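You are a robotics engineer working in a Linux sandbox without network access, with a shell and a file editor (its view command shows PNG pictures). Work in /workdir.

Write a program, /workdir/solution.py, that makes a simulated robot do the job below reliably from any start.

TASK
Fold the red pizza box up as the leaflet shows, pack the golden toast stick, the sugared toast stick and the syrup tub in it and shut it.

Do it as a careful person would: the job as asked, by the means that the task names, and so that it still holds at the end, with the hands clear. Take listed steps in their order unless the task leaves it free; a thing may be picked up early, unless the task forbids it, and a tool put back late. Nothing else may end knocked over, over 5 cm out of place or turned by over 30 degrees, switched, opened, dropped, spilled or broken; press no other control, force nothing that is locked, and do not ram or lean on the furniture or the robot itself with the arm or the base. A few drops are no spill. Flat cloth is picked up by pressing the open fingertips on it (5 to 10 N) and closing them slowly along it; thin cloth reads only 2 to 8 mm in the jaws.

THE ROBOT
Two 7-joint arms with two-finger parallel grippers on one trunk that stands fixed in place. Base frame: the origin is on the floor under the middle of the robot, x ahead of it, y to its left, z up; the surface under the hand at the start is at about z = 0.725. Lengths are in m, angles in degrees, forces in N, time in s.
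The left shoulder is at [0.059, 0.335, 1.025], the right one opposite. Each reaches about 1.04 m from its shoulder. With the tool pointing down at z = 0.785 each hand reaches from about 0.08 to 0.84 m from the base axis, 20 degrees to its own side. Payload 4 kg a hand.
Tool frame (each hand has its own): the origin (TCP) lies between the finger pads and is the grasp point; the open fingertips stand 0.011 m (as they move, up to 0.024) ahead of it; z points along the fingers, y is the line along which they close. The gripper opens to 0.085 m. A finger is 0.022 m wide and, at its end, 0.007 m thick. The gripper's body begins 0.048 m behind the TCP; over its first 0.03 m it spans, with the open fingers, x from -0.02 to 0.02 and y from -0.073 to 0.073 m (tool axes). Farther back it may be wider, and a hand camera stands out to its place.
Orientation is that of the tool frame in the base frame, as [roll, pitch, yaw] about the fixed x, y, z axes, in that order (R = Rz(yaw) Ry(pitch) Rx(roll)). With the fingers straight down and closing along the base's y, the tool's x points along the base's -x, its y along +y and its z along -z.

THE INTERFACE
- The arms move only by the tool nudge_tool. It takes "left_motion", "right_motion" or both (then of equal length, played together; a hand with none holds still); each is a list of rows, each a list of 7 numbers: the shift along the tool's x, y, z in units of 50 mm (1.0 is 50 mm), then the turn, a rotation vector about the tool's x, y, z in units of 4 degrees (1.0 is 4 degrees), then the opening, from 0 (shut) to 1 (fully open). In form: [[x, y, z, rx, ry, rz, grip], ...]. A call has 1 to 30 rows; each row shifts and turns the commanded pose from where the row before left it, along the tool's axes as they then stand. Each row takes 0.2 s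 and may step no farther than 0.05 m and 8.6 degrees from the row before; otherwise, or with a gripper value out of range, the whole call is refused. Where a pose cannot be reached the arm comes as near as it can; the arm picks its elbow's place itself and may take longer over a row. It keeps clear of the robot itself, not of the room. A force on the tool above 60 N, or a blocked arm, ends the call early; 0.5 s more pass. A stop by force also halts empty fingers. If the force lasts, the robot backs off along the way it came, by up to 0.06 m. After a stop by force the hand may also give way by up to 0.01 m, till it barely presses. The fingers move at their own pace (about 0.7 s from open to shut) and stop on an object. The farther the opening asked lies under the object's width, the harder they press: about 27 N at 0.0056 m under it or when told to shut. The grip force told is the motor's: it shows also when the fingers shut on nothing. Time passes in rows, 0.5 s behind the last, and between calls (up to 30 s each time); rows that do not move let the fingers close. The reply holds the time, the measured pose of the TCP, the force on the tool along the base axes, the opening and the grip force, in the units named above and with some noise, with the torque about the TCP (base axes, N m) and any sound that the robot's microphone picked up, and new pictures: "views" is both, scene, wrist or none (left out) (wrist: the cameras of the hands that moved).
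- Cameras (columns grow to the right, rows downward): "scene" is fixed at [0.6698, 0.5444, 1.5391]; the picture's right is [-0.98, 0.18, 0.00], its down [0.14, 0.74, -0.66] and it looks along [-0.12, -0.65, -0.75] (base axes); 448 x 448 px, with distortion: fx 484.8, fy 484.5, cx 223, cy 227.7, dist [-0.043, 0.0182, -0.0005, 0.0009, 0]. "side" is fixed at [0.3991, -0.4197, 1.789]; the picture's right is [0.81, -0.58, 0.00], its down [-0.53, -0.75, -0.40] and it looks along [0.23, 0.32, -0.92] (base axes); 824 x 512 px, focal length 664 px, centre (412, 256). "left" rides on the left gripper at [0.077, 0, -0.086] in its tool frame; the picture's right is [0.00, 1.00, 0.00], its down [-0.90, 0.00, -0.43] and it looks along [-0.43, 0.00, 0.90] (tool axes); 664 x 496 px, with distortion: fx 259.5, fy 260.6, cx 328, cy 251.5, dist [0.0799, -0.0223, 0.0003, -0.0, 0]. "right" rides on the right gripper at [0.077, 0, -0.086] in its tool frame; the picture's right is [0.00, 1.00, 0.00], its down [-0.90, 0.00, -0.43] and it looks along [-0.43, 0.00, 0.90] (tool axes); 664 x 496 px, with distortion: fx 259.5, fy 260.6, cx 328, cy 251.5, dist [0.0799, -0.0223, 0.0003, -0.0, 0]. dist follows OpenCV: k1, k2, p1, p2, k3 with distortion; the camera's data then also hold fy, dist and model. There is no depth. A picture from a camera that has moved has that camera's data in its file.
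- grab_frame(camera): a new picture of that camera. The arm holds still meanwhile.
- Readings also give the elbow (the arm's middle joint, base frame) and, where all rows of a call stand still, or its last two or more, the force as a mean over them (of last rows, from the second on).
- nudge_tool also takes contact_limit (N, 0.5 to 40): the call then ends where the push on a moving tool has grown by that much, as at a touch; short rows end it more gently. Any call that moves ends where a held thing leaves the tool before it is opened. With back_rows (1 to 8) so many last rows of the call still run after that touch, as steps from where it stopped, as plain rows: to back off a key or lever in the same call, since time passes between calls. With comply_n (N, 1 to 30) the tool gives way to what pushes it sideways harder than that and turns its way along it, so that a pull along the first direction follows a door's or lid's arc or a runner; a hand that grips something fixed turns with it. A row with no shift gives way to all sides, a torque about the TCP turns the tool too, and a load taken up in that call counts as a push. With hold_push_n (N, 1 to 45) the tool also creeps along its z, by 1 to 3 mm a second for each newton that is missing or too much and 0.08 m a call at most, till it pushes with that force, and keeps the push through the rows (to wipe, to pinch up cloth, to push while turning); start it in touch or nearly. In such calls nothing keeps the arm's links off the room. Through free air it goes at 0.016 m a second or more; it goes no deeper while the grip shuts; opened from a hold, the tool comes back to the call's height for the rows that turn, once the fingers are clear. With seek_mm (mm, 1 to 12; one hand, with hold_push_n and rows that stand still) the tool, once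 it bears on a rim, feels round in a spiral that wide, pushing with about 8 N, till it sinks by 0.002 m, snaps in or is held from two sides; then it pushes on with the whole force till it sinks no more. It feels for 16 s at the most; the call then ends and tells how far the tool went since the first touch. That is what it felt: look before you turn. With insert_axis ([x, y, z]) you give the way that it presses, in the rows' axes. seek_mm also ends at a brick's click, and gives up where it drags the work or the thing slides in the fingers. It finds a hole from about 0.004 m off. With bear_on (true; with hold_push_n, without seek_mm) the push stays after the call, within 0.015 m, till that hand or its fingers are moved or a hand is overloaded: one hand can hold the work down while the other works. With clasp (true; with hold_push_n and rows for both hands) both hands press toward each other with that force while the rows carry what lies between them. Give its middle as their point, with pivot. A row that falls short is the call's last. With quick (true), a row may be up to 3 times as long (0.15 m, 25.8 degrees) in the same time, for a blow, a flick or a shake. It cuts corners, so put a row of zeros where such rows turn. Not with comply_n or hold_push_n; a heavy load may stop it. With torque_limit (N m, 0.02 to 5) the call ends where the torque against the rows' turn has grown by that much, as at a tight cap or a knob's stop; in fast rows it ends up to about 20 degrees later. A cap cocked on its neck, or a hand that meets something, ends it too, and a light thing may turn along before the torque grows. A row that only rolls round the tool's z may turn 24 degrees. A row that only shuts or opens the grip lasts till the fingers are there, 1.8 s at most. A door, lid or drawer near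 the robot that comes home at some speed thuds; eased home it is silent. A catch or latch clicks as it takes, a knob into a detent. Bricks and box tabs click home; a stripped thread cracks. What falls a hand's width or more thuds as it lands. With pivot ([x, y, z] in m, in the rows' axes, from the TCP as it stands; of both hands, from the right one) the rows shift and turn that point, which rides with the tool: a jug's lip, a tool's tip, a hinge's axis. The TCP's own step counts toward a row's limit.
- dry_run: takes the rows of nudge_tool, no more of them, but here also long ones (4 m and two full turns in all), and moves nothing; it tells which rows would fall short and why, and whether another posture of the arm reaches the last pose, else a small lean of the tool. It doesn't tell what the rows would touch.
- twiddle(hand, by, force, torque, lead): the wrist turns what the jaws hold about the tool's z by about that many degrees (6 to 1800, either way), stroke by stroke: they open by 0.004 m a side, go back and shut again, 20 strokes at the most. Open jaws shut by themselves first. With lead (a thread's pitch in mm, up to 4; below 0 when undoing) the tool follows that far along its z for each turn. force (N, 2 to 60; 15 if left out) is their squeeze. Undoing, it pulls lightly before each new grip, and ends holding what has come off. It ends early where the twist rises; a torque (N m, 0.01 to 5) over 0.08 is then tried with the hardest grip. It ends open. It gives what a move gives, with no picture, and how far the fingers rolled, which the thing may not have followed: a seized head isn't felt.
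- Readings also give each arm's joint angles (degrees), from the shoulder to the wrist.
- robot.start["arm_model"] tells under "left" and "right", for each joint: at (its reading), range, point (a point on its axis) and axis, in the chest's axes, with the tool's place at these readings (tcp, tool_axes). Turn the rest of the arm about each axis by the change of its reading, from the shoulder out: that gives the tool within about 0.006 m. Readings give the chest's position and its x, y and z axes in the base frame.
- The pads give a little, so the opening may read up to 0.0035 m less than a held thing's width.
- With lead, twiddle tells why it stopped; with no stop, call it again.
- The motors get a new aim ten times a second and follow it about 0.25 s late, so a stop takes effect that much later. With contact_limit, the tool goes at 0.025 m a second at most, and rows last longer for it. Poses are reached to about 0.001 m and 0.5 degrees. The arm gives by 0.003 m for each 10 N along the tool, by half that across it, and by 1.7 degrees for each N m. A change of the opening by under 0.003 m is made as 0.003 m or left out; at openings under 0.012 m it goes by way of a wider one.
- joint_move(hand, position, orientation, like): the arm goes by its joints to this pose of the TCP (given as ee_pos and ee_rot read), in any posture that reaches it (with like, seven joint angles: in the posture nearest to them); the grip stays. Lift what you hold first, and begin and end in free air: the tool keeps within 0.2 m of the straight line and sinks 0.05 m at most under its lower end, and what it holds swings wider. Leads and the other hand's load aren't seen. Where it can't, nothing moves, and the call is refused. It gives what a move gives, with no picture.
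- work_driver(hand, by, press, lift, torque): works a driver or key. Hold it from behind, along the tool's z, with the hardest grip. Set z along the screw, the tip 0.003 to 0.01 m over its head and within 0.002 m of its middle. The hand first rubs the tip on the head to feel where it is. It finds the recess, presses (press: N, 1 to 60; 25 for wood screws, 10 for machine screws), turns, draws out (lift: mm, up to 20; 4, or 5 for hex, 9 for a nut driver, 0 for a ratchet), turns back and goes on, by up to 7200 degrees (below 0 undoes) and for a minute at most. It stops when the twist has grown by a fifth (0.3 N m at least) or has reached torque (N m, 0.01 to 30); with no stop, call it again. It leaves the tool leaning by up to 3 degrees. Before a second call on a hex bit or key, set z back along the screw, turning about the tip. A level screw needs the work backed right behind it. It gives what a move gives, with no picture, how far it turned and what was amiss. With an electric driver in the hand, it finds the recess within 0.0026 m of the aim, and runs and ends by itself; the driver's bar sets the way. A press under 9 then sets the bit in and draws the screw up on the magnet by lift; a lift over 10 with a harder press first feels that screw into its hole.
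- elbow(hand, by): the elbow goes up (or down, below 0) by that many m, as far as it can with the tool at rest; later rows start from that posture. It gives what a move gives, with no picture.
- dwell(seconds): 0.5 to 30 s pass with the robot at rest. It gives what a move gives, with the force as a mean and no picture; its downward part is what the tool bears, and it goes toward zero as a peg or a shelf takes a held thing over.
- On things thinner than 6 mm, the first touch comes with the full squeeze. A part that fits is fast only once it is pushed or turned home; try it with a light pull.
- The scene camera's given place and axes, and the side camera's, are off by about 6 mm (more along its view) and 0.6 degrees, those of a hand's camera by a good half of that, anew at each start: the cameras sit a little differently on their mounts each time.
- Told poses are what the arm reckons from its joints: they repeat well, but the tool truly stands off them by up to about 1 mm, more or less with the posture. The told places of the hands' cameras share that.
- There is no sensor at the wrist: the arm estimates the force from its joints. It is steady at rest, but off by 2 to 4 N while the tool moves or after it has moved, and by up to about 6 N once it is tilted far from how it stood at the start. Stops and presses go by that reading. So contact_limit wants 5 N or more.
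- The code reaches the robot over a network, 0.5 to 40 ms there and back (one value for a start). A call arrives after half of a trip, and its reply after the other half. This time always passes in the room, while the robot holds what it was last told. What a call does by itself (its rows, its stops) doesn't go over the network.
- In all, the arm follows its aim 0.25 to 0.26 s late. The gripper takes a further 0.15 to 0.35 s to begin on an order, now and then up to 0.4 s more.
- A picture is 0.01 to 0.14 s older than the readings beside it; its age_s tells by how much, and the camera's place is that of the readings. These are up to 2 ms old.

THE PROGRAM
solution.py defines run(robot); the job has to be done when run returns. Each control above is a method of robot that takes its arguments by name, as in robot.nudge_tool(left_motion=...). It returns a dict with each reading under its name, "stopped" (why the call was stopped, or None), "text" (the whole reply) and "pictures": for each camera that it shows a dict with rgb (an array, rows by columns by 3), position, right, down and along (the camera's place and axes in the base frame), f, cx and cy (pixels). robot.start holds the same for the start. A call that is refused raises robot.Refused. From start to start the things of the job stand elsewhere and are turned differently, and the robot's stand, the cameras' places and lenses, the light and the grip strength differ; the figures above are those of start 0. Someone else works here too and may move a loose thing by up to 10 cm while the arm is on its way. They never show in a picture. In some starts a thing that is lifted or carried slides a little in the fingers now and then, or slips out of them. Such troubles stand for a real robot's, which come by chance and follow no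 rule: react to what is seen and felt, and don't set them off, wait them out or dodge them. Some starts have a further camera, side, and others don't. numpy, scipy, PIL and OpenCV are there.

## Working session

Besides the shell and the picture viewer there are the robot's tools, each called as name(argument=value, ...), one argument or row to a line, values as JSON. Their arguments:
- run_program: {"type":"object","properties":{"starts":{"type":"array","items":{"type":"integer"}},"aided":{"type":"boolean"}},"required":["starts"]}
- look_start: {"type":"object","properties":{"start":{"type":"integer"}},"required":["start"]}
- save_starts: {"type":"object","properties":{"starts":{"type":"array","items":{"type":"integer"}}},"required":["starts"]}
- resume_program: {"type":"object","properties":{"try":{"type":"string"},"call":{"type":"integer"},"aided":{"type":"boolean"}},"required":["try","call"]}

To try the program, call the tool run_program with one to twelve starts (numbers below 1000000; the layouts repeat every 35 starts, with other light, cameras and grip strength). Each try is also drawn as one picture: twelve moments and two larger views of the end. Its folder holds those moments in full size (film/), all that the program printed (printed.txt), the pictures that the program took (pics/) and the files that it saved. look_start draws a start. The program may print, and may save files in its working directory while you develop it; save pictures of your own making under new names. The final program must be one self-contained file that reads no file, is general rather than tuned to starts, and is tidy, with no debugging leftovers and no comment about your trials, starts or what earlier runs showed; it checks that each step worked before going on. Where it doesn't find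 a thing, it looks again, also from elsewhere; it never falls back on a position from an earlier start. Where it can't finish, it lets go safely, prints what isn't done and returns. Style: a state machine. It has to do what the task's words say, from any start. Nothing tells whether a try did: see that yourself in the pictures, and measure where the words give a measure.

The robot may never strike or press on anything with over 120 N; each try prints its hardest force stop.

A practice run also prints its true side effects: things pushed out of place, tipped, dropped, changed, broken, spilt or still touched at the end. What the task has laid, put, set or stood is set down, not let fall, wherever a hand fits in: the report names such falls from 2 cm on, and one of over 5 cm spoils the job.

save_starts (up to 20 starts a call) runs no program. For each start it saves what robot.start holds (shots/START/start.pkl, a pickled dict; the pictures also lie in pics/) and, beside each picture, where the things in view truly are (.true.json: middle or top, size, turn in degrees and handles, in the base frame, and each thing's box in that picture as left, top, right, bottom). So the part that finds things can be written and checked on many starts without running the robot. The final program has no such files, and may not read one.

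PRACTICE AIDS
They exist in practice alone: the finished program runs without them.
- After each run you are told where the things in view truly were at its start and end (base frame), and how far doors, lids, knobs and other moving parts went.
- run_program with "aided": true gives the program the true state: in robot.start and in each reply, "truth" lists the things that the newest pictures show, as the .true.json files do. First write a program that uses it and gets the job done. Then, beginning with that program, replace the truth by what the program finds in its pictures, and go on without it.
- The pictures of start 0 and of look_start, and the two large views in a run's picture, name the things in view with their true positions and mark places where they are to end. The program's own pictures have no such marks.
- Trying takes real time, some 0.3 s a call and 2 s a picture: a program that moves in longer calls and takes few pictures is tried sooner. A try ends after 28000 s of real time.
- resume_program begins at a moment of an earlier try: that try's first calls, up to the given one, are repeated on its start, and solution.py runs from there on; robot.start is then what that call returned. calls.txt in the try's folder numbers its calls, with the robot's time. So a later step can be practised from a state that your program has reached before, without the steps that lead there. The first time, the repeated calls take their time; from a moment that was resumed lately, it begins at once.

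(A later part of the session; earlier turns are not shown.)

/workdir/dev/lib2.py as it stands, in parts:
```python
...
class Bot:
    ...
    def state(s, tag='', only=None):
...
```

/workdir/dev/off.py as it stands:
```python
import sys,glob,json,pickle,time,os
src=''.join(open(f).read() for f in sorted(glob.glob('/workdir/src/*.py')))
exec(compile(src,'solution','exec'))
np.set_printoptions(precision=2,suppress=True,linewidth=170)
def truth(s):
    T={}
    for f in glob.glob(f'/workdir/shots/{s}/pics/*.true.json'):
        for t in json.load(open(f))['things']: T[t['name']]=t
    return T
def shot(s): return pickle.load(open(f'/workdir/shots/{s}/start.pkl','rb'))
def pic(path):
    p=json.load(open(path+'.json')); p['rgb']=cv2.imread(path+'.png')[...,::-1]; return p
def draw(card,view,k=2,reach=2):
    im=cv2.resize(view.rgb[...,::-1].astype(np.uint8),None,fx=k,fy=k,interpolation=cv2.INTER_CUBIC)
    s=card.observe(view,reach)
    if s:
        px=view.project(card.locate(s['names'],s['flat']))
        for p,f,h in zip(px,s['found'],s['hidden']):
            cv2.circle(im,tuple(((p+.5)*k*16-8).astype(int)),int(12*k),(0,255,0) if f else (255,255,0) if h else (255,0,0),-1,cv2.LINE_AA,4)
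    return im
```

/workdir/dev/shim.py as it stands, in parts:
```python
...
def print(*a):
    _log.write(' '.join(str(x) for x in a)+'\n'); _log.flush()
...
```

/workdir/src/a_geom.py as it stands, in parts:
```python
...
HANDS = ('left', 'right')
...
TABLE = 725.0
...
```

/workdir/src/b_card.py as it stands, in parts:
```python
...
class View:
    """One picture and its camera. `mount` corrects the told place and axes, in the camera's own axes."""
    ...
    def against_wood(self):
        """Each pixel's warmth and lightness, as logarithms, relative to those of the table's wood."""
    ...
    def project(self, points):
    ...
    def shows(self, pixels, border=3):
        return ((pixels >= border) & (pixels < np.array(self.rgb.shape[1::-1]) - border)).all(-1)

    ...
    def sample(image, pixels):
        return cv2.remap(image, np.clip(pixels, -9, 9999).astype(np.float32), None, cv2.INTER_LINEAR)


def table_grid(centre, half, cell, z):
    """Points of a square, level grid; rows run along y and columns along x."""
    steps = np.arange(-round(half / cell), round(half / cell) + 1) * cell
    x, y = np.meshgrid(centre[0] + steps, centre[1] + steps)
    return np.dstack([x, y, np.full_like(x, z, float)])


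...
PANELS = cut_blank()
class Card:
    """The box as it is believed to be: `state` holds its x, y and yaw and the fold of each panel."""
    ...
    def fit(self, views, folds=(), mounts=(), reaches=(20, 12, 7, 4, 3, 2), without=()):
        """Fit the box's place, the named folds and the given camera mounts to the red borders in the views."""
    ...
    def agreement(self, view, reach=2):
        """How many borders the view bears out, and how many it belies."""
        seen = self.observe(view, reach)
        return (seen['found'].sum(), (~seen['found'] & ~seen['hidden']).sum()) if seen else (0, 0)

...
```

```bash
cd /workdir; python3 - <<'E'
exec(open('/workdir/dev/off.py').read())
for s in range(35):
    d=shot(s); print(s,*[(np.round(np.array(d[h+'_ee_pos'])*1000).astype(int).tolist(),round(d[h+'_ee_rot'][2]),np.round(d[h+'_joint angles']).astype(int).tolist()) for h in HANDS])
print(d['arm_model']['left']['range'], d['arm_model']['right']['range'])
E
cat dev/kin.py
```

```text
0 ([485, 245, 1048], -180, [-6, 20, -24, 84, 8, 78, 161]) ([514, -175, 966], 180, [-8, 34, -45, 85, 25, 71, 140])
1 ([476, 263, 1010], -180, [-19, 22, -39, 92, 14, 72, 157]) ([456, -57, 1003], -180, [22, 27, -20, 81, 10, 74, 138])
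2 ([493, 228, 1025], 180, [-22, 30, -57, 85, 25, 79, 144]) ([521, -157, 1020], 180, [-2, 31, -38, 76, 19, 79, 144])
3 ([494, 386, 1058], -180, [34, 26, 64, 84, -23, 84, -150]) ([535, -90, 996], 180, [10, 36, -32, 70, 19, 79, 140])
4 ([493, 228, 1012], -180, [-23, 31, -59, 86, 27, 78, 142]) ([519, -161, 1028], -180, [-6, 32, -46, 75, 23, 81, 141])
5 ([466, 575, 1063], 180, [-9, 25, 36, 76, -14, 84, -136]) ([599, -459, 968], -180, [12, 43, 52, 70, -33, 81, -143])
6 ([526, 136, 974], -180, [3, 34, -33, 79, 19, 72, 142]) ([489, -237, 988], -180, [-21, 29, -50, 91, 23, 71, 146])
7 ([489, 237, 1013], 180, [-24, 30, -58, 88, 26, 77, 144]) ([432, -156, 1065], 180, [-6, 19, -43, 86, 13, 80, 142])
8 ([521, 154, 979], -180, [-4, 34, -43, 81, 24, 74, 140]) ([488, -240, 1064], 180, [-29, 33, -71, 81, 31, 88, 140])
9 ([423, 182, 1068], -180, [-17, 18, -54, 88, 15, 81, 143]) ([535, -242, 986], 180, [-20, 36, -54, 82, 30, 76, 145])
10 ([452, 88, 1067], 180, [19, 22, -19, 76, 7, 83, 142]) ([485, -245, 994], -180, [-23, 28, -52, 91, 23, 72, 147])
11 ([523, 263, 1013], 180, [-29, 39, -69, 82, 37, 84, 140]) ([498, -217, 1000], 180, [-21, 33, -59, 86, 29, 76, 140])
12 ([484, 246, 996], -180, [-12, 23, -33, 91, 13, 70, 156]) ([438, -140, 1048], -180, [-1, 21, -40, 86, 13, 78, 141])
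13 ([552, 335, 1000], 180, [27, 31, 46, 81, -22, 77, -160]) ([501, -210, 974], 180, [-15, 32, -49, 89, 25, 71, 143])
14 ([515, 172, 968], 180, [-6, 33, -41, 84, 22, 71, 142]) ([484, -248, 986], 180, [-33, 41, -77, 92, 41, 80, 131])
15 ([494, 227, 1034], -180, [-9, 23, -34, 84, 13, 77, 155]) ([517, -168, 1001], -180, [-5, 32, -41, 80, 21, 76, 143])
16 ([516, 170, 987], -180, [-6, 32, -41, 82, 21, 74, 143]) ([424, -177, 1062], 180, [-12, 17, -46, 89, 12, 79, 145])
17 ([484, 248, 1044], -180, [-26, 28, -59, 85, 24, 81, 147]) ([517, -169, 1043], -180, [-7, 31, -45, 75, 22, 83, 143])
18 ([501, 211, 1022], -180, [-9, 26, -38, 83, 16, 76, 151]) ([542, -315, 973], -180, [-32, 40, -61, 84, 36, 77, 149])
19 ([510, 188, 1012], -180, [-8, 30, -42, 81, 20, 76, 145]) ([428, -169, 1066], -180, [-10, 18, -46, 87, 13, 80, 144])
20 ([534, 99, 1008], -180, [9, 35, -31, 70, 18, 80, 141]) ([548, -304, 993], 180, [-30, 40, -61, 80, 34, 80, 149])
21 ([458, 294, 1061], 180, [-42, 27, -72, 88, 26, 84, 149]) ([519, -163, 1025], 180, [-6, 32, -46, 76, 23, 81, 141])
22 ([514, 175, 960], 180, [-7, 34, -43, 86, 24, 70, 141]) ([473, -268, 1036], -180, [-37, 37, -80, 88, 36, 86, 136])
23 ([502, 327, 965], -180, [35, 28, 52, 95, -24, 68, -157]) ([511, -186, 963], 180, [-11, 34, -47, 87, 26, 70, 140])
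24 ([495, 222, 1017], 180, [-11, 25, -38, 85, 16, 75, 152]) ([565, -271, 969], -180, [-25, 44, -63, 78, 39, 80, 143])
25 ([499, 215, 1024], -180, [-10, 26, -38, 84, 16, 76, 151]) ([491, -233, 990], 180, [-20, 29, -50, 90, 23, 72, 146])
26 ([527, 257, 963], -180, [-26, 40, -61, 87, 36, 75, 140]) ([574, -253, 960], -180, [-20, 43, -55, 77, 36, 78, 145])
27 ([481, 252, 1009], 180, [-18, 23, -41, 90, 16, 72, 155]) ([530, -120, 966], 180, [6, 35, -30, 78, 18, 72, 142])
28 ([442, 126, 1066], -180, [7, 20, -30, 82, 10, 81, 143]) ([542, -315, 968], -180, [-33, 42, -64, 84, 38, 77, 147])
29 ([536, 88, 1016], 180, [12, 35, -30, 67, 17, 82, 141]) ([468, -341, 1060], 180, [-49, 34, -81, 86, 33, 88, 149])
30 ([493, 229, 1054], -180, [-2, 20, -22, 82, 8, 80, 160]) ([508, -194, 1013], -180, [-14, 32, -51, 82, 25, 78, 142])
31 ([500, 213, 993], -180, [-8, 27, -35, 87, 16, 71, 151]) ([492, -230, 1038], -180, [-21, 28, -53, 83, 22, 80, 147])
32 ([527, 362, 1067], 180, [28, 26, 52, 77, -20, 86, -158]) ([445, -118, 1058], 180, [6, 22, -34, 81, 12, 81, 140])
33 ([484, 247, 1056], -180, [-26, 27, -58, 83, 23, 83, 148]) ([513, -179, 1015], -180, [-9, 31, -46, 80, 22, 78, 143])
34 ([505, 371, 994], 180, [-48, 47, -84, 88, 47, 87, 144]) ([530, -120, 971], 180, [7, 34, -30, 77, 17, 73, 143])
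[[-175.0, 175.0], [-126.0, 126.0], [-175.0, 175.0], [2.0, 145.0], [-175.0, 175.0], [-117.0, 117.0], [-175.0, 175.0]] [[-175.0, 175.0], [-126.0, 126.0], [-175.0, 175.0], [2.0, 145.0], [-175.0, 175.0], [-117.0, 117.0], [-175.0, 175.0]]
import numpy as np, pickle
from scipy.spatial.transform import Rotation as Rot
from scipy.optimize import least_squares
M=pickle.load(open('/workdir/shots/0/start.pkl','rb'))['arm_model']
CH=np.array([0,0,1.0248])
def Rz(a): return Rot.from_euler('z', a, degrees=True).as_matrix()
def Ry(a): return Rot.from_euler('y', a, degrees=True).as_matrix()
DOWN=np.diag([-1.,1,-1])
def ori(cam, lean=0, toward=0): return Rz(toward) @ Ry(lean) @ Rz(-toward) @ Rz(cam - 180) @ DOWN
def fk(h,q):
    m=M[h]; R=np.eye(3); t=np.zeros(3); pts=[]
    for i in range(7):
        p=np.array(m['point'][i]); pts.append(R@p+t+CH)
        Q=Rot.from_rotvec(np.array(m['axis'][i])/np.linalg.norm(m['axis'][i])*np.radians(q[i]-m['at'][i])).as_matrix()
        t=R@(p-Q@p)+t; R=R@Q
    return R@m['tcp']+t+CH, R@np.array(m['tool_axes']).T, np.array(pts)
def ik(h,p,R,q3=-30,q0=None):
    lo,hi=np.array(M[h]['range']).T
    best=None
    for s7 in (-120,0,120):
        x0=np.array([0,50,q3,80,10,60,s7],float) if q0 is None else np.array(q0,float)
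        def res(q):
            a,A,_=fk(h,q); return np.r_[(a-p)*1000,Rot.from_matrix(A@R.T).as_rotvec()*300,(q[2]-q3)*0.02]
        r=least_squares(res,np.clip(x0,lo+1,hi-1),bounds=(lo,hi),max_nfev=60)
        if best is None or r.cost<best.cost: best=r
        if r.cost<0.3: break
    return best.x,np.linalg.norm(best.fun[:6]),fk(h,best.x)[2]
```

```bash
cd /workdir; W=170 dev/l 045_start28 "== calibrate" | grep -v "press<\|SEE .* ok ([0-9]*, [0-9]*) at [^A-Z]*s$" | head -90
```

```text
--- /workdir/runs/045_start28
== calibrate @ 6 t=3 
 [17] 23s slide<ready r [203 -22 0] e[-7 0 7] F[-5 -1 14] w88/3 || 525 -267 177
 !! 18 ['stopped in row 3 (right hand): the held thing left the tool
 [29] 38s slide<ready r [60 1 1] e[-6 1 7] F[-4 1 15] w87/3 || 471 -244 178
 !! 30 ['stopped in row 3 (right hand): the held thing left the tool
== fold_sides @ 43 t=59 {'left': [-0.5, -2.9, 6.6, -0.0, -0.3, 0.1], 'right': [0.8, 1.6, -2.5, 0.0, -0.1, -0.2], 'scene': [0.0, 0.0, 0.0, 0.0, 0.0, 0.0]}
 SEE 47 right ok (220, 1) at 469 -243 178.1 err 1.4 -0.2 0.1 LS=0(0) RS=0(0) 0.8s
 [56] 78s pry<crease r [-145 5 -0] e[0 0 1] F[-1 0 4] w0/19 || 469 -245 178
 [57] 79s pry<crease l [37 -10 9] e[0 1 20] F[9 -7 30] w0/15 | r [-137 4 1] e[-7 -1 2] F[-12 -2 1] w0/15 || 469 -245 178 LS=2
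 [58] 80s pry<crease l [37 -10 9] e[0 1 20] F[9 -7 29] w0/15 | r [-137 5 2] e[-10 0 3] F[-16 -1 0] w0/15 || 469 -245 178 LS=2
 [59] 82s pry<crease r [-110 4 34] e[-2 -1 1] F[-4 -1 4] w0/16 || 468 -246 178 LS=62
 [60] 84s pry<crease l [37 -9 9] e[-1 2 20] F[6 -5 28] w0/15 | r [-147 5 29] e[1 0 -0] F[0 -1 3] w0/19 || 468 -246 178 LS=28
 [61] 85s pry<crease r [-147 5 100] e[1 0 0] F[-1 1 1] w0/18 || 468 -246 178 LS=28
 SEE 63 right ok (183, 75) at 470 -246 177.9 err 2.3 0.2 -0.1 LS=28(28) 0.5s
 [64] 88s overfold<crease r [-135 5 3] e[0 0 0] F[0 -1 2] w0/18 || 469 -246 178 LS=28
 [66] 97s overfold<crease r [-57 4 25] e[-2 -1 6] F[-3 -1 9] w0/15 || 469 -246 178 LS=141 LFE=-12 LBE=-12
 [67] 99s overfold<crease r [-101 4 80] e[0 -1 0] F[-1 -1 2] w0/18 || 469 -246 178 LS=82
== fold_sides @ 67 t=99 
 SEE 71 right ok (253, 2) at 470 -245 177.8 err 1.6 -0.0 -0.2 LS=82(82) RS=1(0) 0.9s
 [76] 114s haul<ready r [-79 15 25] e[0 0 0] F[0 1 2] w3/19 || 473 -246 178 LS=90
 [77] 115s haul<ready r [-114 7 26] e[0 0 -0] F[-1 -2 1] w3/20 || 507 -242 180 LS=90
 [78] 117s haul<ready r [-115 8 100] e[0 0 0] F[0 -2 3] w40/0 || 507 -242 180 LS=82
 SEE 82 right ok (232, 1) at 509 -242 180.1 err 1.7 -0.3 0.1 LS=82(82) RS=-0(0) 0.9s
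 [92] 139s pry<crease r [146 5 -0] e[1 0 1] F[0 -1 7] w0/20 || 509 -244 180 LS=82
 [93] 141s pry<crease l [-38 -9 9] e[-13 2 21] F[-9 0 22] w0/15 | r [139 5 0] e[9 0 1] F[15 0 8] w0/15 || 509 -244 180 LS=82
 [94] 141s pry<crease l [-38 -9 9] e[-13 2 25] F[-7 -3 27] w0/15 | r [139 5 0] e[10 0 0] F[16 -1 6] w0/16 || 509 -244 180 LS=82
 [95] 144s pry<crease r [114 5 33] e[4 0 -0] F[5 0 4] w0/15 || 510 -245 180 LS=82 RS=59
 [96] 145s pry<crease l [-39 -9 9] e[-2 2 21] F[5 -6 26] w0/15 | r [150 5 29] e[0 0 -0] F[-1 -3 2] w0/20 || 510 -245 180 LS=82 RS=26
 [97] 146s pry<crease r [151 5 100] e[1 0 -0] F[-1 -1 1] w0/21 || 510 -245 180 LS=82 RS=26
 SEE 99 right ok (182, 2) at 511 -245 180.6 err 0.6 0.4 0.6 RS=27(26) 0.6s
 [100] 150s overfold<crease r [136 5 3] e[0 0 -0] F[0 0 2] w0/20 || 510 -245 180 LS=82 RS=26
 [102] 159s overfold<crease r [56 6 22] e[1 1 3] F[6 1 10] w0/15 || 512 -246 181 LS=82 RS=146 RFE=-26 RBE=-26
 [103] 161s overfold<crease r [101 6 80] e[-1 1 0] F[0 -1 1] w0/21 || 512 -246 181 LS=82 RS=84 RFE=-11 RBE=-10
== fold_sides @ 103 t=161 
 SEE 108 right ok (198, 19) at 512 -245 181.0 err 1.1 0.3 0.0 LS=82(82) RS=84(84) 0.9s
== fold_ears @ 108 t=172 
 SEE 112 right ok (218, 31) at 512 -245 181.0 err 1.1 0.4 0.0 RBE=97(-10) LBE=-0(-1) RFE=104(-11) LFE=-1(-1) LS=82(82) RS=84(84) 2.4s
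 [120] 197s tuck_ear<fold_ears r [-48 46 15] e[0 -1 1] F[-1 0 2] w0/20 || 511 -246 181 LS=76 RS=84 RFE=-11 LBE=155 RBE=-10
 [121] 200s tuck_ear<fold_ears r [-49 110 85] e[0 0 0] F[1 0 1] w0/20 || 511 -246 181 LS=76 RS=84 RFE=-10 LBE=89
== fold_ears @ 121 t=200 
 SEE 125 right ok (230, 29) at 512 -245 180.9 err 1.0 -0.2 -0.1 RBE=93(-10) LBE=90(89) RFE=104(-10) LFE=-1(-1) LS=77(76) RS=84(84) 2.4s
 GAP 131 14 [-19. 63. -72.] [-60. -23. -85.]
 GAP 132 14 [-19. 63. -72.] [-60. -23. -85.]
 [132] 227s tuck_ear<fold_ears l [-48 -46 14] e[0 0 0] F[1 1 1] w0/20 || 511 -245 181 LS=78 RS=84 LFE=154 RFE=-10 LBE=89 RBE=-10
 GAP 133 14 [-19. 63. -72.] [-60. -23. -85.]
 [133] 230s tuck_ear<fold_ears l [-49 -110 86] e[0 0 1] F[-1 1 1] w0/20 || 511 -245 181 LS=78 RS=84 LFE=88 RFE=-10 LBE=89 RBE=-10
 [134] 231s tuck_ear<fold_ears l [-120 -60 35] e[0 0 -0] F[1 1 1] w0/20 || 511 -245 181 LS=78 RS=84 LFE=88 RFE=-10 LBE=89 RBE=-10
 [135] 233s tuck_ear<fold_ears l [-105 -60 85] e[0 0 0] F[0 1 2] w0/20 || 511 -245 181 LS=82 RS=84 LFE=88 RFE=-10 LBE=89 RBE=-10
== fold_ears @ 135 t=233 
 SEE 139 right ok (230, 27) at 512 -245 181.2 err 0.9 -0.2 0.2 RBE=120(-10) LBE=90(89) RFE=104(-10) LFE=90(88) LS=82(82) RS=84(84) 2.3s
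== raise_front @ 139 t=240 
 SEE 143 right ok (208, 50) at 512 -245 181.2 err 1.0 0.2 0.2 FW=-3(0) IW=6(-0) 0.9s
 SEE 147 left BAD (60, 33) at 511 -243 181.1 err 0.0 2.1 0.1 0.2s
 SEE 147 left BAD (37, 84) at 521 -383 2.1 err 9.6 -138.0 -178.9 0.2s
SNAG raise_front: the box is not to be made out
 [148] 255s let_go<_run_states l [0 -208 101] e[0 0 -1] F[-1 0 2] w24/0 | r [0 30 102] e[0 0 -1] F[-2 -3 2] w24/0 || 511 -245 181 LS=82 RS=84 LFE=88 RFE=-10 LBE=89 RBE=-1
== raise_front @ 149 t=257 
 SEE 153 right ok (209, 49) at 512 -245 181.2 err 1.2 -0.3 0.2 FW=-2(0) IW=5(-0) 0.9s
 SEE 157 left BAD (62, 31) at 511 -243 181.1 err 0.4 1.7 0.1 0.1s
 SEE 157 left BAD (36, 76) at 497 -384 355.9 err -13.8 -138.7 174.9 0.1s
SNAG raise_front: the box is not to be made out
 [158] 272s let_go<_run_states l [-1 -210 102] e[0 -1 0] F[-2 1 2] w24/0 | r [0 30 103] e[0 0 0] F[0 0 2] w24/0 || 511 -245 181 LS=82 RS=84 LFE=88 RFE=-10 LBE=89 RBE=-10
== raise_front @ 159 t=274 
 SEE 163 right ok (209, 47) at 512 -245 181.2 err 0.9 0.1 0.2 FW=-3(0) IW=6(-0) 0.9s
 SEE 167 left BAD (61, 31) at 511 -243 181.1 err -0.0 1.8 0.1 0.1s
 SEE 167 left BAD (40, 82) at 519 -383 1.8 err 8.4 -138.1 -179.2 0.1s
SNAG raise_front: the box is not to be made out
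 [168] 289s let_go<_run_states l [0 -209 102] e[0 0 -0] F[-1 1 1] w24/0 | r [0 30 103] e[0 0 1] F[0 -2 1] w24/0 || 511 -245 181 LS=82 RS=84 LFE=88 RFE=-10 LBE=89 RBE=-10
== raise_front @ 169 t=290 
 SEE 173 right ok (207, 50) at 512 -245 181.2 err 1.2 -0.1 0.2 FW=-3(0) IW=6(-0) 0.9s
 [181] 308s pry<raise_front l [0 -207 1] e[0 -1 2] F[1 -2 6] w0/21 || 511 -245 181 LS=82 RS=84 LFE=88 RFE=-10 LBE=89 RBE=-10
 [182] 310s pry<raise_front l [-1 -197 1] e[-1 -7 2] F[3 -11 9] w0/14 | r [-1 29 6] e[-1 5 12] F[7 9 28] w0/15 || 511 -245 181 LS=82 RS=84 LFE=88 RFE=-10 LBE=89 RBE=-10
 [183] 310s pry<raise_front l [-1 -197 1] e[-1 -10 1] F[3 -15 10] w0/15 | r [-1 29 6] e[-1 5 12] F[7 9 28] w0/15 || 511 -245 181 LS=82 RS=84 LFE=88 RFE=-10 LBE=89 RBE=-10
 [184] 313s pry<raise_front l [0 -170 34] e[0 -2 1] F[-2 -1 3] w0/17 || 512 -246 181 FW=4 WT=14 IW=46 LS=82 RS=84 LFE=88 RFE=-10 LBE=89 RBE=-10
 [185] 314s pry<raise_front l [0 -208 29] e[0 0 1] F[-1 0 1] w0/20 | r [-2 30 6] e[-1 0 12] F[4 2 27] w0/16 || 512 -246 181 WT=1 IW=19 LS=82 RS=84 LFE=88 RFE=-10 LBE=89 R
 [186] 315s pry<raise_front l [0 -208 100] e[0 0 -0] F[-1 -1 1] w0/20 || 512 -246 181 WT=1 IW=19 LS=82 RS=84 LFE=88 RFE=-10 LBE=89 RBE=-10
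 SEE 188 left BAD (7, 47) at 525 -256 181.6 err 12.9 -10.4 0.6 FW=91(0) IW=22(19) 0.8s
 SEE 188 left BAD (23, 133) at 635 -338 39.1 err 123.0 -92.0 -141.9 FW=36(0) IW=0(19) 0.8s
SNAG raise_front: the box is not to be made out
 [189] 319s let_go<_run_states l [-1 -208 102] e[-1 0 -0] F[0 -1 1] w24/0 | r [-1 30 8] e[0 0 -0] F[1 -1 3] w24/0 || 510 -246 181 WT=1 IW=19 LS=82 RS=84 LFE=88 RFE=-10 LB
== raise_front @ 190 t=321 
 SEE 194 right ok (208, 49) at 512 -246 181.0 err 1.8 0.2 0.0 FW=1(0) IW=17(19) 0.8s
TROUBLE raising the front wall failed 4 times
 [195] 329s let_go<run l [74 -397 202] e[0 0 0] F[-1 -1 1] w24/0 | r [46 -73 172] e[0 0 0] F[-1 -1 2] w85/0 || 510 -246 181 WT=1 IW=19 LS=82 RS=84 LFE=88 RFE=-10 LBE=89 R
['folding the box', 'packing the golden toast stick', 'packing the sugared toast stick', 'packing the syrup tub', 'shutting the box']
```

```bash
cd /workdir; cat >> dev/off.py <<'E'
AB={'front wall':'FW','wall top':'WT','inner wall':'IW','back wall':'BW','lid':'L','flap':'LF','left side':'LS','right side':'RS','left wing':'LW','right wing':'RW','left front ear':'LFE','right front ear':'RFE','left back ear':'LBE','right back ear':'RBE'}
def load(run,n):
    d=glob.glob(f'/workdir/runs/{run}*')[0]; f=glob.glob(f'{d}/view_{n:03d}_*.pkl')[0]; cam=f[:-4].split('_')[-1]
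    belief,T,m=pickle.load(open(f,'rb'))
    tags=sorted(int(os.path.basename(x).split('_')[1]) for x in glob.glob(f'{d}/view_*.pkl'))
    pics=sorted(p for p in glob.glob(f'{d}/pics/*.png') if not os.path.basename(p).startswith('000_'))
    v=View(cam,pic(pics[tags.index(n)][:-4]),m[cam]); c=Card(0,0,0); c.state.update(belief); t=Card(0,0,0); t.state.update(belief)
    if 'box' in T: t.state.update(x=T['box']['centre'][0]*1000,y=T['box']['centre'][1]*1000,yaw=T['box']['yaw'])
    t.state.update({k:x['now'] for k,x in T.items() if k in PANELS and 'now' in x})
    return v,c,t,T
def tile(ims,cols=2,w=800):
    ims=[cv2.resize(i,(w,w*3//4),interpolation=cv2.INTER_AREA) for i in ims]
    while len(ims)%cols: ims.append(ims[0]*0)
    cv2.imwrite('/workdir/tmp/a.jpg',np.vstack([np.hstack(ims[i:i+cols]) for i in range(0,len(ims),cols)]),[1,90])
E
cat > dev/show.py <<'E'
exec(open('/workdir/dev/off.py').read())
ims=[]
for a in sys.argv[1:]:
    if ':' in a: run,a=a.split(':')
    v,c,t,T=load(run,int(a)); t.fit([v],reaches=(4,3,2)); print(a,t.agreement(v)); im=draw(t,v); cv2.putText(im,a,(10,40),0,1.3,(255,255,255),3); ims.append(im)
tile(ims,2 if len(ims)<5 else 3,900 if len(ims)<5 else 640)
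E
ls runs/045_start28/pics | head; python3 dev/show.py 045_start28:112 143 147 188
```

```text
000_left.json
000_left.png
000_right.json
000_right.png
000_scene.json
000_scene.png
000_side.json
000_side.png
002_right.json
002_right.png
112 (np.int64(254), np.int64(2))
143 (np.int64(243), np.int64(9))
147 (np.int64(76), np.int64(41))
188 (np.int64(73), np.int64(38))
```

View /workdir/tmp/a.jpg

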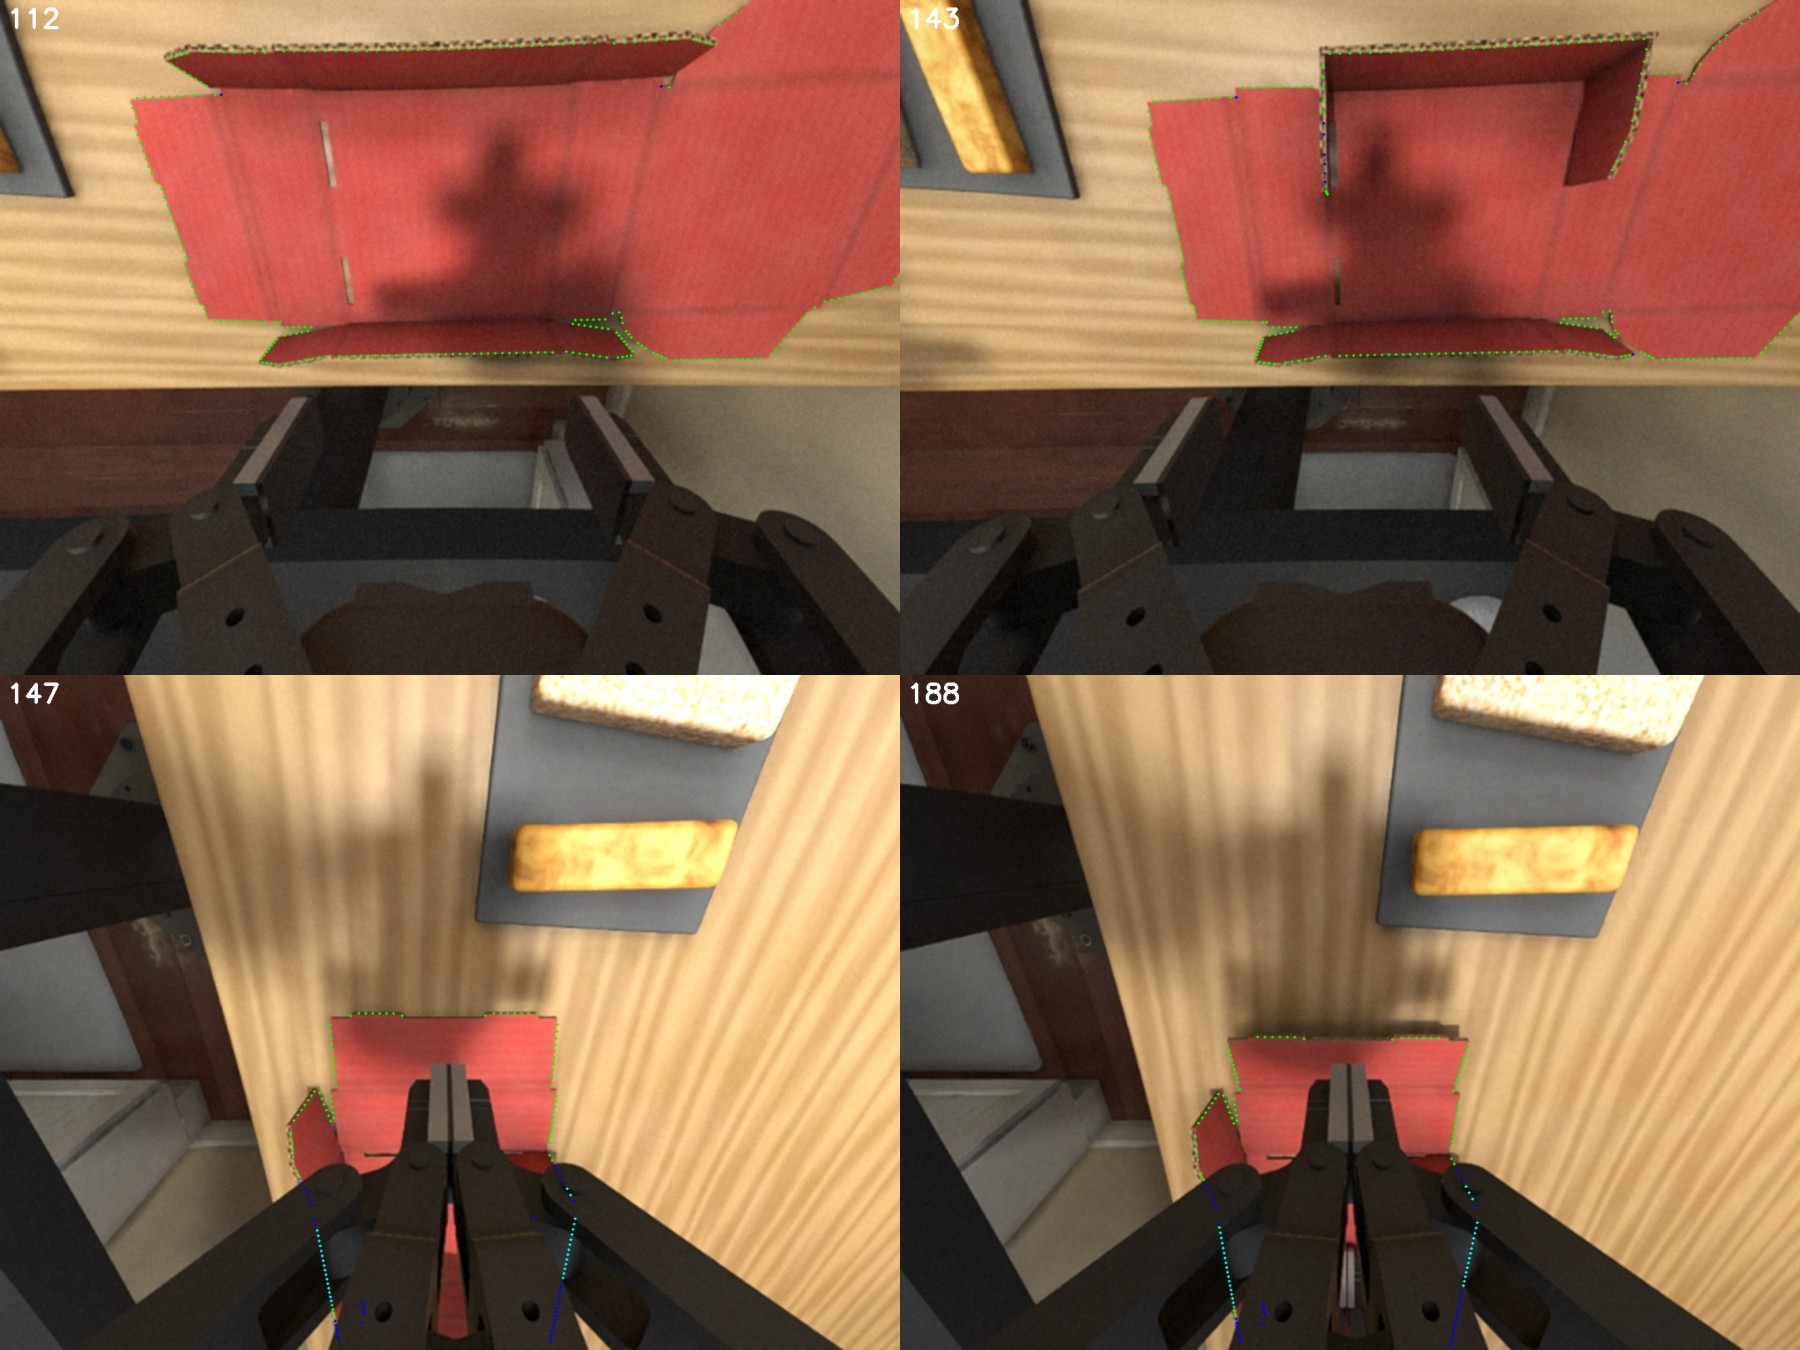

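```bash
cd /workdir; W=150 dev/l 045_start1 "== calibrate" | grep -v "press<\|SEE .* ok ([0-9]*, [0-9]*) at [^A-Z]*s$" | grep -v "pry<\|overfold<" | head -64;  W=230 dev/l 045_start1 "== raise_front" | grep  "^ \[" | tail -22 | cut -c1-210
```

```text
--- /workdir/runs/045_start1
== calibrate @ 6 t=3 
 [17] 23s slide<ready r [-146 -126 2] e[4 0 7] F[4 3 13] w87/4 || 512 -151 47
 !! 18 ['stopped in row 3 (right hand): the held thing left the tool
 SEE 22 right BAD (8, 230) at 502 -214 44.0 err -9.8 -59.6 -3.0 0.1s
 [28] 37s slide<ready r [-84 -63 2] e[3 1 5] F[4 3 7] w86/2 || 520 -238 46
 !! 29 ['stopped in row 3 (right hand): the held thing left the tool
== fold_sides @ 42 t=58 {'left': [2.7, 4.2, 3.2, 0.0, -0.1, 0.2], 'right': [2.6, -2.5, 0.9, -0.0, -0.2, -0.3], 'scene': [0.0, 0.0, 0.0, 0.0, 0.0, 0.0]
 SEE 46 right ok (222, 20) at 519 -241 46.7 err 0.2 -2.0 0.7 LS=0(0) RS=-1(0) 0.8s
 SEE 62 right ok (191, 67) at 523 -241 45.4 err -0.9 -1.3 0.4 LS=25(24) 0.5s
== fold_sides @ 66 t=98 
 SEE 70 right ok (194, 34) at 522 -241 45.4 err 0.2 -1.8 0.4 LS=83(83) RS=-0(0) 0.8s
 [75] 113s haul<ready r [-78 15 24] e[1 0 -1] F[2 0 2] w3/31 || 520 -241 45 LS=90 LFE=-8 LBE=-8
 [77] 122s haul<ready r [103 14 24] e[0 0 -2] F[0 0 1] w3/31 || 508 -143 180 LS=90 LFE=-8 LBE=-8
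 [78] 123s haul<ready r [104 14 100] e[1 0 0] F[2 -1 0] w40/0 || 507 -143 180 LS=84 LFE=-8 LBE=-8
 SEE 82 right ok (205, 26) at 507 -143 180.3 err -0.4 -0.5 0.3 LS=84(84) RS=-0(0) 0.9s
 SEE 99 right ok (186, 37) at 510 -145 180.8 err -0.7 0.3 -0.2 RS=26(26) 0.5s
 GAP 101 15 [-19. -63. -57.] [-19. 44. -26.]
 GAP 102 15 [-19. -63. -57.] [-19. 44. -26.]
 GAP 103 15 [-19. -63. -57.] [-19. 44. -26.]
== fold_sides @ 103 t=165 
 SEE 108 right ok (175, 42) at 510 -146 181.1 err -1.1 -0.7 0.1 LS=84(83) RS=84(84) 0.9s
== fold_ears @ 108 t=176 
 SEE 112 right ok (228, 40) at 510 -146 181.1 err -1.4 -0.7 0.1 RBE=-9(-9) LBE=96(-8) RFE=105(-9) LFE=112(-8) LS=83(83) RS=84(84) 2.4s
 [120] 200s tuck_ear<fold_ears r [48 46 14] e[0 0 -0] F[-1 0 0] w0/29 || 513 -145 182 LS=83 RS=80 LFE=-8 RFE=-9 LBE=-8 RBE=159
 [121] 203s tuck_ear<fold_ears r [49 111 85] e[0 0 0] F[-1 0 -0] w0/29 || 513 -145 182 LS=83 RS=80 LFE=-8 RFE=-9 RBE=92
== fold_ears @ 121 t=203 
 SEE 125 right ok (222, 38) at 512 -146 181.8 err -1.3 -0.8 -0.2 RBE=92(92) LBE=96(-8) RFE=105(-9) LFE=112(-8) LS=83(83) RS=80(80) 2.4s
== raise_front @ 125 t=210 
 SEE 129 right ok (184, 56) at 512 -146 181.8 err -0.8 -0.5 -0.2 FW=-2(0) IW=4(-0) 0.9s
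 SEE 144 left ok (51, 7) at 517 -148 181.5 err 3.5 -2.5 -0.5 FW=0(0) IW=21(20) 0.8s
 [145] 238s raise_front<_run_states l [-1 -199 2] e[-1 -3 -1] F[-1 -4 2] w0/26 || 514 -145 182 WT=2 IW=20 LS=83 RS=80 LFE=-8 RFE=-9 LBE=-8 RBE=92
 [146] 242s raise_front<_run_states l [0 -68 86] e[0 1 1] F[-1 -1 4] w0/26 || 514 -145 182 FW=64 WT=20 IW=58 LS=73 RS=74 LFE=-16 RFE=-16 LBE=-8 RBE=92
 [147] 243s raise_front<_run_states l [0 -168 130] e[0 -1 0] F[-1 0 1] w0/29 || 514 -145 182 FW=31 WT=5 IW=26 LS=73 RS=74 LFE=-13 RFE=-13 LBE=-8 RBE=9
== raise_front @ 147 t=243 
 SEE 151 right BAD (71, 112) at 521 -148 179.9 err 6.6 -2.5 -2.1 FW=92(31) IW=46(26) 0.9s
 SEE 151 right BAD (93, 52) at 509 -146 182.9 err -5.1 0.2 0.9 FW=82(31) IW=77(26) 0.9s
 SEE 155 right BAD (109, 115) at 520 -147 180.3 err 5.8 -1.0 -1.7 FW=18(31) IW=21(26) 0.9s
 SEE 155 right BAD (132, 92) at 509 -146 182.6 err -5.0 0.0 0.6 FW=21(31) IW=2(26) 0.9s
 SEE 159 right ok (151, 42) at 521 -147 180.2 err 6.7 -1.4 -1.8 FW=88(31) IW=72(26) 0.9s
== roll_front @ 159 t=265 
 [166] 281s roll_front<_run_states l [42 -61 57] e[0 0 1] F[0 0 3] w43/0 || 514 -146 182 FW=53 WT=20 IW=110 LS=72 RS=74 LFE=-14 RFE=-15 LBE=-8 RBE=92
 [167] 282s roll_front<_run_states l [42 -63 46] e[0 0 2] F[-3 -1 4] w43/0 || 514 -146 182 FW=45 WT=17 IW=128 LS=72 RS=73 LFE=-13 RFE=-14 LBE=-8 RBE=9
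 [168] 282s roll_front<_run_states l [43 -65 36] e[1 0 1] F[-1 -1 4] w40/0 || 514 -146 182 FW=37 WT=16 IW=139 LS=72 RS=73 LFE=-12 RFE=-13 LBE=-8 RBE=9
 [169] 283s roll_front<_run_states l [42 -67 30] e[0 0 1] F[-1 0 2] w35/0 || 514 -146 182 FW=34 WT=15 IW=144 LS=72 RS=73 LFE=-12 RFE=-13 LBE=-8 RBE=92
 [170] 285s roll_front<_run_states l [42 -71 25] e[0 0 1] F[-2 0 2] w27/0 || 514 -146 182 FW=31 WT=14 IW=149 LS=72 RS=73 LFE=-12 RFE=-13 LBE=-8 RBE=92
 [171] 286s roll_front<_run_states l [42 -74 20] e[0 1 1] F[-3 1 2] w19/0 || 514 -146 182 FW=23 WT=12 IW=148 LS=72 RS=73 LFE=-12 RFE=-12 LBE=-8 RBE=92
 [172] 288s latch<roll_front l [42 -78 18] e[0 0 1] F[-1 0 2] w0/29 || 514 -146 182 FW=16 WT=6 IW=84 LS=72 RS=73 LFE=-11 RFE=-11 LBE=-8 RBE=92
 [173] 291s latch<roll_front r [-52 -76 65] e[0 0 -1] F[-1 -1 0] w0/29 || 514 -146 182 FW=16 WT=6 IW=84 LS=72 RS=73 LFE=-11 RFE=-11 LBE=-8 RBE=92
 [174] 292s latch<roll_front r [-52 -75 45] e[0 1 -1] F[0 0 1] w0/28 || 514 -146 182 FW=16 WT=6 IW=84 LS=72 RS=73 LFE=-11 RFE=-11 LBE=-8 RBE=92
 [175] 294s latch<roll_front r [-52 -76 29] e[0 0 -1] F[-1 -1 0] w0/29 || 514 -146 182 FW=16 WT=6 IW=84 LS=72 RS=73 LFE=-11 RFE=-11 LBE=-8 RBE=92
 [176] 295s latch<roll_front l [41 -78 5] e[-1 0 8] F[1 -3 15] w0/26 || 514 -146 182 FW=17 WT=6 IW=84 LS=72 RS=73 LFE=-11 RFE=-11 LBE=-8 RBE=92
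 [177] 296s latch<roll_front l [42 -78 17] e[0 0 0] F[-2 0 -0] w14/0 || 514 -146 182 FW=17 WT=6 IW=84 LS=72 RS=73 LFE=-11 RFE=-11 LBE=-8 RBE=92
 [178] 298s latch<roll_front l [42 -78 17] e[0 0 0] F[-1 0 -0] w0/30 || 514 -146 182 FW=17 WT=6 IW=84 LS=72 RS=73 LFE=-11 RFE=-11 LBE=-8 RBE=92
 [179] 299s latch<roll_front r [-58 -76 17] e[-6 0 7] F[-4 -2 9] w0/29 || 514 -146 182 FW=17 WT=6 IW=84 LS=66 RS=73 LFE=-9 RFE=-12 LBE=-8 RBE=92
 [180] 301s latch<roll_front l [41 -78 5] e[-1 0 8] F[3 -3 15] w0/25 || 513 -146 182 FW=17 WT=6 IW=84 LS=66 RS=73 LFE=-9 RFE=-12 LBE=-8 RBE=92
 [181] 302s latch<roll_front l [42 -78 17] e[0 -1 0] F[-2 1 1] w14/0 || 513 -146 182 FW=18 WT=6 IW=84 LS=65 RS=73 LFE=-9 RFE=-12 LBE=-8 RBE=92
 [182] 303s latch<roll_front l [41 -78 17] e[-1 0 0] F[-1 -1 2] w0/29 || 513 -146 182 FW=18 WT=6 IW=84 LS=65 RS=73 LFE=-9 RFE=-12 LBE=-8 RBE=92
 [183] 305s latch<roll_front r [-54 -76 5] e[-2 0 13] F[4 2 22] w0/29 || 500 -149 183 tilt 2 FW=18 WT=6 IW=83 LS=44 RS=73 LW=1 LFE=-3 RFE=-12 LBE=-4 R
 [184] 306s latch<roll_front l [41 -78 4] e[-1 0 7] F[1 -3 13] w0/26 || 500 -149 183 FW=17 WT=6 IW=81 LS=41 RS=73 LW=1 LFE=-3 RFE=-12 LBE=-4 RBE=91
 [185] 308s latch<roll_front l [42 -78 17] e[0 0 -0] F[-1 1 2] w14/0 || 501 -149 183 tilt 1 FW=18 WT=6 IW=80 LS=42 RS=73 LW=1 LFE=-3 RFE=-12 LBE=-3 RB
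 [186] 309s latch<roll_front l [42 -78 18] e[0 0 1] F[-1 1 2] w0/29 || 501 -149 183 tilt 1 FW=18 WT=6 IW=80 LS=41 RS=73 LW=1 LFE=-3 RFE=-12 LBE=-3 RBE
 [187] 311s latch<roll_front l [41 -79 18] e[-1 0 0] F[0 2 2] w34/0 || 501 -149 183 tilt 1 FW=19 WT=5 IW=74 LS=41 RS=73 LW=1 LFE=-3 RFE=-12 LBE=-3 RBE
 [188] 312s latch<roll_front l [42 -78 100] e[0 0 0] F[-1 1 1] w34/0 | r [-53 30 100] e[-1 0 -0] F[0 -1 -0] w0/29 || 501 -149 183 FW=19 WT=5 IW=74 LS=
 [168] 282s roll_front<_run_states l [43 -65 36] e[1 0 1] F[-1 -1 4] w40/0 || 514 -146 182 FW=37 WT=16 IW=139 LS=72 RS=73 LFE=-12 RFE=-13 LBE=-8 RBE=92
 [169] 283s roll_front<_run_states l [42 -67 30] e[0 0 1] F[-1 0 2] w35/0 || 514 -146 182 FW=34 WT=15 IW=144 LS=72 RS=73 LFE=-12 RFE=-13 LBE=-8 RBE=92
 [170] 285s roll_front<_run_states l [42 -71 25] e[0 0 1] F[-2 0 2] w27/0 || 514 -146 182 FW=31 WT=14 IW=149 LS=72 RS=73 LFE=-12 RFE=-13 LBE=-8 RBE=92
 [171] 286s roll_front<_run_states l [42 -74 20] e[0 1 1] F[-3 1 2] w19/0 || 514 -146 182 FW=23 WT=12 IW=148 LS=72 RS=73 LFE=-12 RFE=-12 LBE=-8 RBE=92
 [172] 288s latch<roll_front l [42 -78 18] e[0 0 1] F[-1 0 2] w0/29 || 514 -146 182 FW=16 WT=6 IW=84 LS=72 RS=73 LFE=-11 RFE=-11 LBE=-8 RBE=92
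 [173] 291s latch<roll_front r [-52 -76 65] e[0 0 -1] F[-1 -1 0] w0/29 || 514 -146 182 FW=16 WT=6 IW=84 LS=72 RS=73 LFE=-11 RFE=-11 LBE=-8 RBE=92
 [174] 292s latch<roll_front r [-52 -75 45] e[0 1 -1] F[0 0 1] w0/28 || 514 -146 182 FW=16 WT=6 IW=84 LS=72 RS=73 LFE=-11 RFE=-11 LBE=-8 RBE=92
 [175] 294s latch<roll_front r [-52 -76 29] e[0 0 -1] F[-1 -1 0] w0/29 || 514 -146 182 FW=16 WT=6 IW=84 LS=72 RS=73 LFE=-11 RFE=-11 LBE=-8 RBE=92
 [176] 295s latch<roll_front l [41 -78 5] e[-1 0 8] F[1 -3 15] w0/26 || 514 -146 182 FW=17 WT=6 IW=84 LS=72 RS=73 LFE=-11 RFE=-11 LBE=-8 RBE=92
 [177] 296s latch<roll_front l [42 -78 17] e[0 0 0] F[-2 0 -0] w14/0 || 514 -146 182 FW=17 WT=6 IW=84 LS=72 RS=73 LFE=-11 RFE=-11 LBE=-8 RBE=92
 [178] 298s latch<roll_front l [42 -78 17] e[0 0 0] F[-1 0 -0] w0/30 || 514 -146 182 FW=17 WT=6 IW=84 LS=72 RS=73 LFE=-11 RFE=-11 LBE=-8 RBE=92
 [179] 299s latch<roll_front r [-58 -76 17] e[-6 0 7] F[-4 -2 9] w0/29 || 514 -146 182 FW=17 WT=6 IW=84 LS=66 RS=73 LFE=-9 RFE=-12 LBE=-8 RBE=92
 [180] 301s latch<roll_front l [41 -78 5] e[-1 0 8] F[3 -3 15] w0/25 || 513 -146 182 FW=17 WT=6 IW=84 LS=66 RS=73 LFE=-9 RFE=-12 LBE=-8 RBE=92
 [181] 302s latch<roll_front l [42 -78 17] e[0 -1 0] F[-2 1 1] w14/0 || 513 -146 182 FW=18 WT=6 IW=84 LS=65 RS=73 LFE=-9 RFE=-12 LBE=-8 RBE=92
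 [182] 303s latch<roll_front l [41 -78 17] e[-1 0 0] F[-1 -1 2] w0/29 || 513 -146 182 FW=18 WT=6 IW=84 LS=65 RS=73 LFE=-9 RFE=-12 LBE=-8 RBE=92
 [183] 305s latch<roll_front r [-54 -76 5] e[-2 0 13] F[4 2 22] w0/29 || 500 -149 183 tilt 2 FW=18 WT=6 IW=83 LS=44 RS=73 LW=1 LFE=-3 RFE=-12 LBE=-4 RBE=91
 [184] 306s latch<roll_front l [41 -78 4] e[-1 0 7] F[1 -3 13] w0/26 || 500 -149 183 FW=17 WT=6 IW=81 LS=41 RS=73 LW=1 LFE=-3 RFE=-12 LBE=-4 RBE=91
 [185] 308s latch<roll_front l [42 -78 17] e[0 0 -0] F[-1 1 2] w14/0 || 501 -149 183 tilt 1 FW=18 WT=6 IW=80 LS=42 RS=73 LW=1 LFE=-3 RFE=-12 LBE=-3 RBE=91
 [186] 309s latch<roll_front l [42 -78 18] e[0 0 1] F[-1 1 2] w0/29 || 501 -149 183 tilt 1 FW=18 WT=6 IW=80 LS=41 RS=73 LW=1 LFE=-3 RFE=-12 LBE=-3 RBE=91
 [187] 311s latch<roll_front l [41 -79 18] e[-1 0 0] F[0 2 2] w34/0 || 501 -149 183 tilt 1 FW=19 WT=5 IW=74 LS=41 RS=73 LW=1 LFE=-3 RFE=-12 LBE=-3 RBE=91
 [188] 312s latch<roll_front l [42 -78 100] e[0 0 0] F[-1 1 1] w34/0 | r [-53 30 100] e[-1 0 -0] F[0 -1 -0] w0/29 || 501 -149 183 FW=19 WT=5 IW=74 LS=61 RS=73 LW=1 LFE=-7 RFE=-12 LBE=-6 RBE=91
 [206] 349s let_go<run l [66 -364 202] e[0 0 0] F[-1 0 0] w34/0 | r [-30 -18 302] e[0 0 -0] F[0 1 -1] w85/0 || 501 -149 183 WT=5 IW=74 LS=61 RS=73 LFE=-7 RBE=91
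```

```bash
cd /workdir; python3 - <<'E'
exec(open('/workdir/dev/off.py').read())
out=[]
for s in range(35):
    d=shot(s); r=[]
    for cam in ('scene',):
        v=View(cam,d['pictures'][cam]); g=table_grid((400,-200),300,4,TABLE); px=v.project(g)
        t=v.sample(v.against_wood(),px); wood=(np.abs(t[...,0])<0.2)&(t[...,1]>-0.5)&v.shows(px)
        m=wood.mean(0); r.append(int(g[0,np.argmax(m>0.15),0]))
    out.append((s,*r))
print(out)
E
```

```text
[(0, 272), (1, 236), (2, 192), (3, 132), (4, 208), (5, 328), (6, 268), (7, 312), (8, 272), (9, 320), (10, 224), (11, 272), (12, 260), (13, 324), (14, 284), (15, 272), (16, 276), (17, 264), (18, 216), (19, 264), (20, 312), (21, 228), (22, 260), (23, 320), (24, 204), (25, 208), (26, 272), (27, 216), (28, 364), (29, 232), (30, 240), (31, 320), (32, 272), (33, 204), (34, 216)]
```

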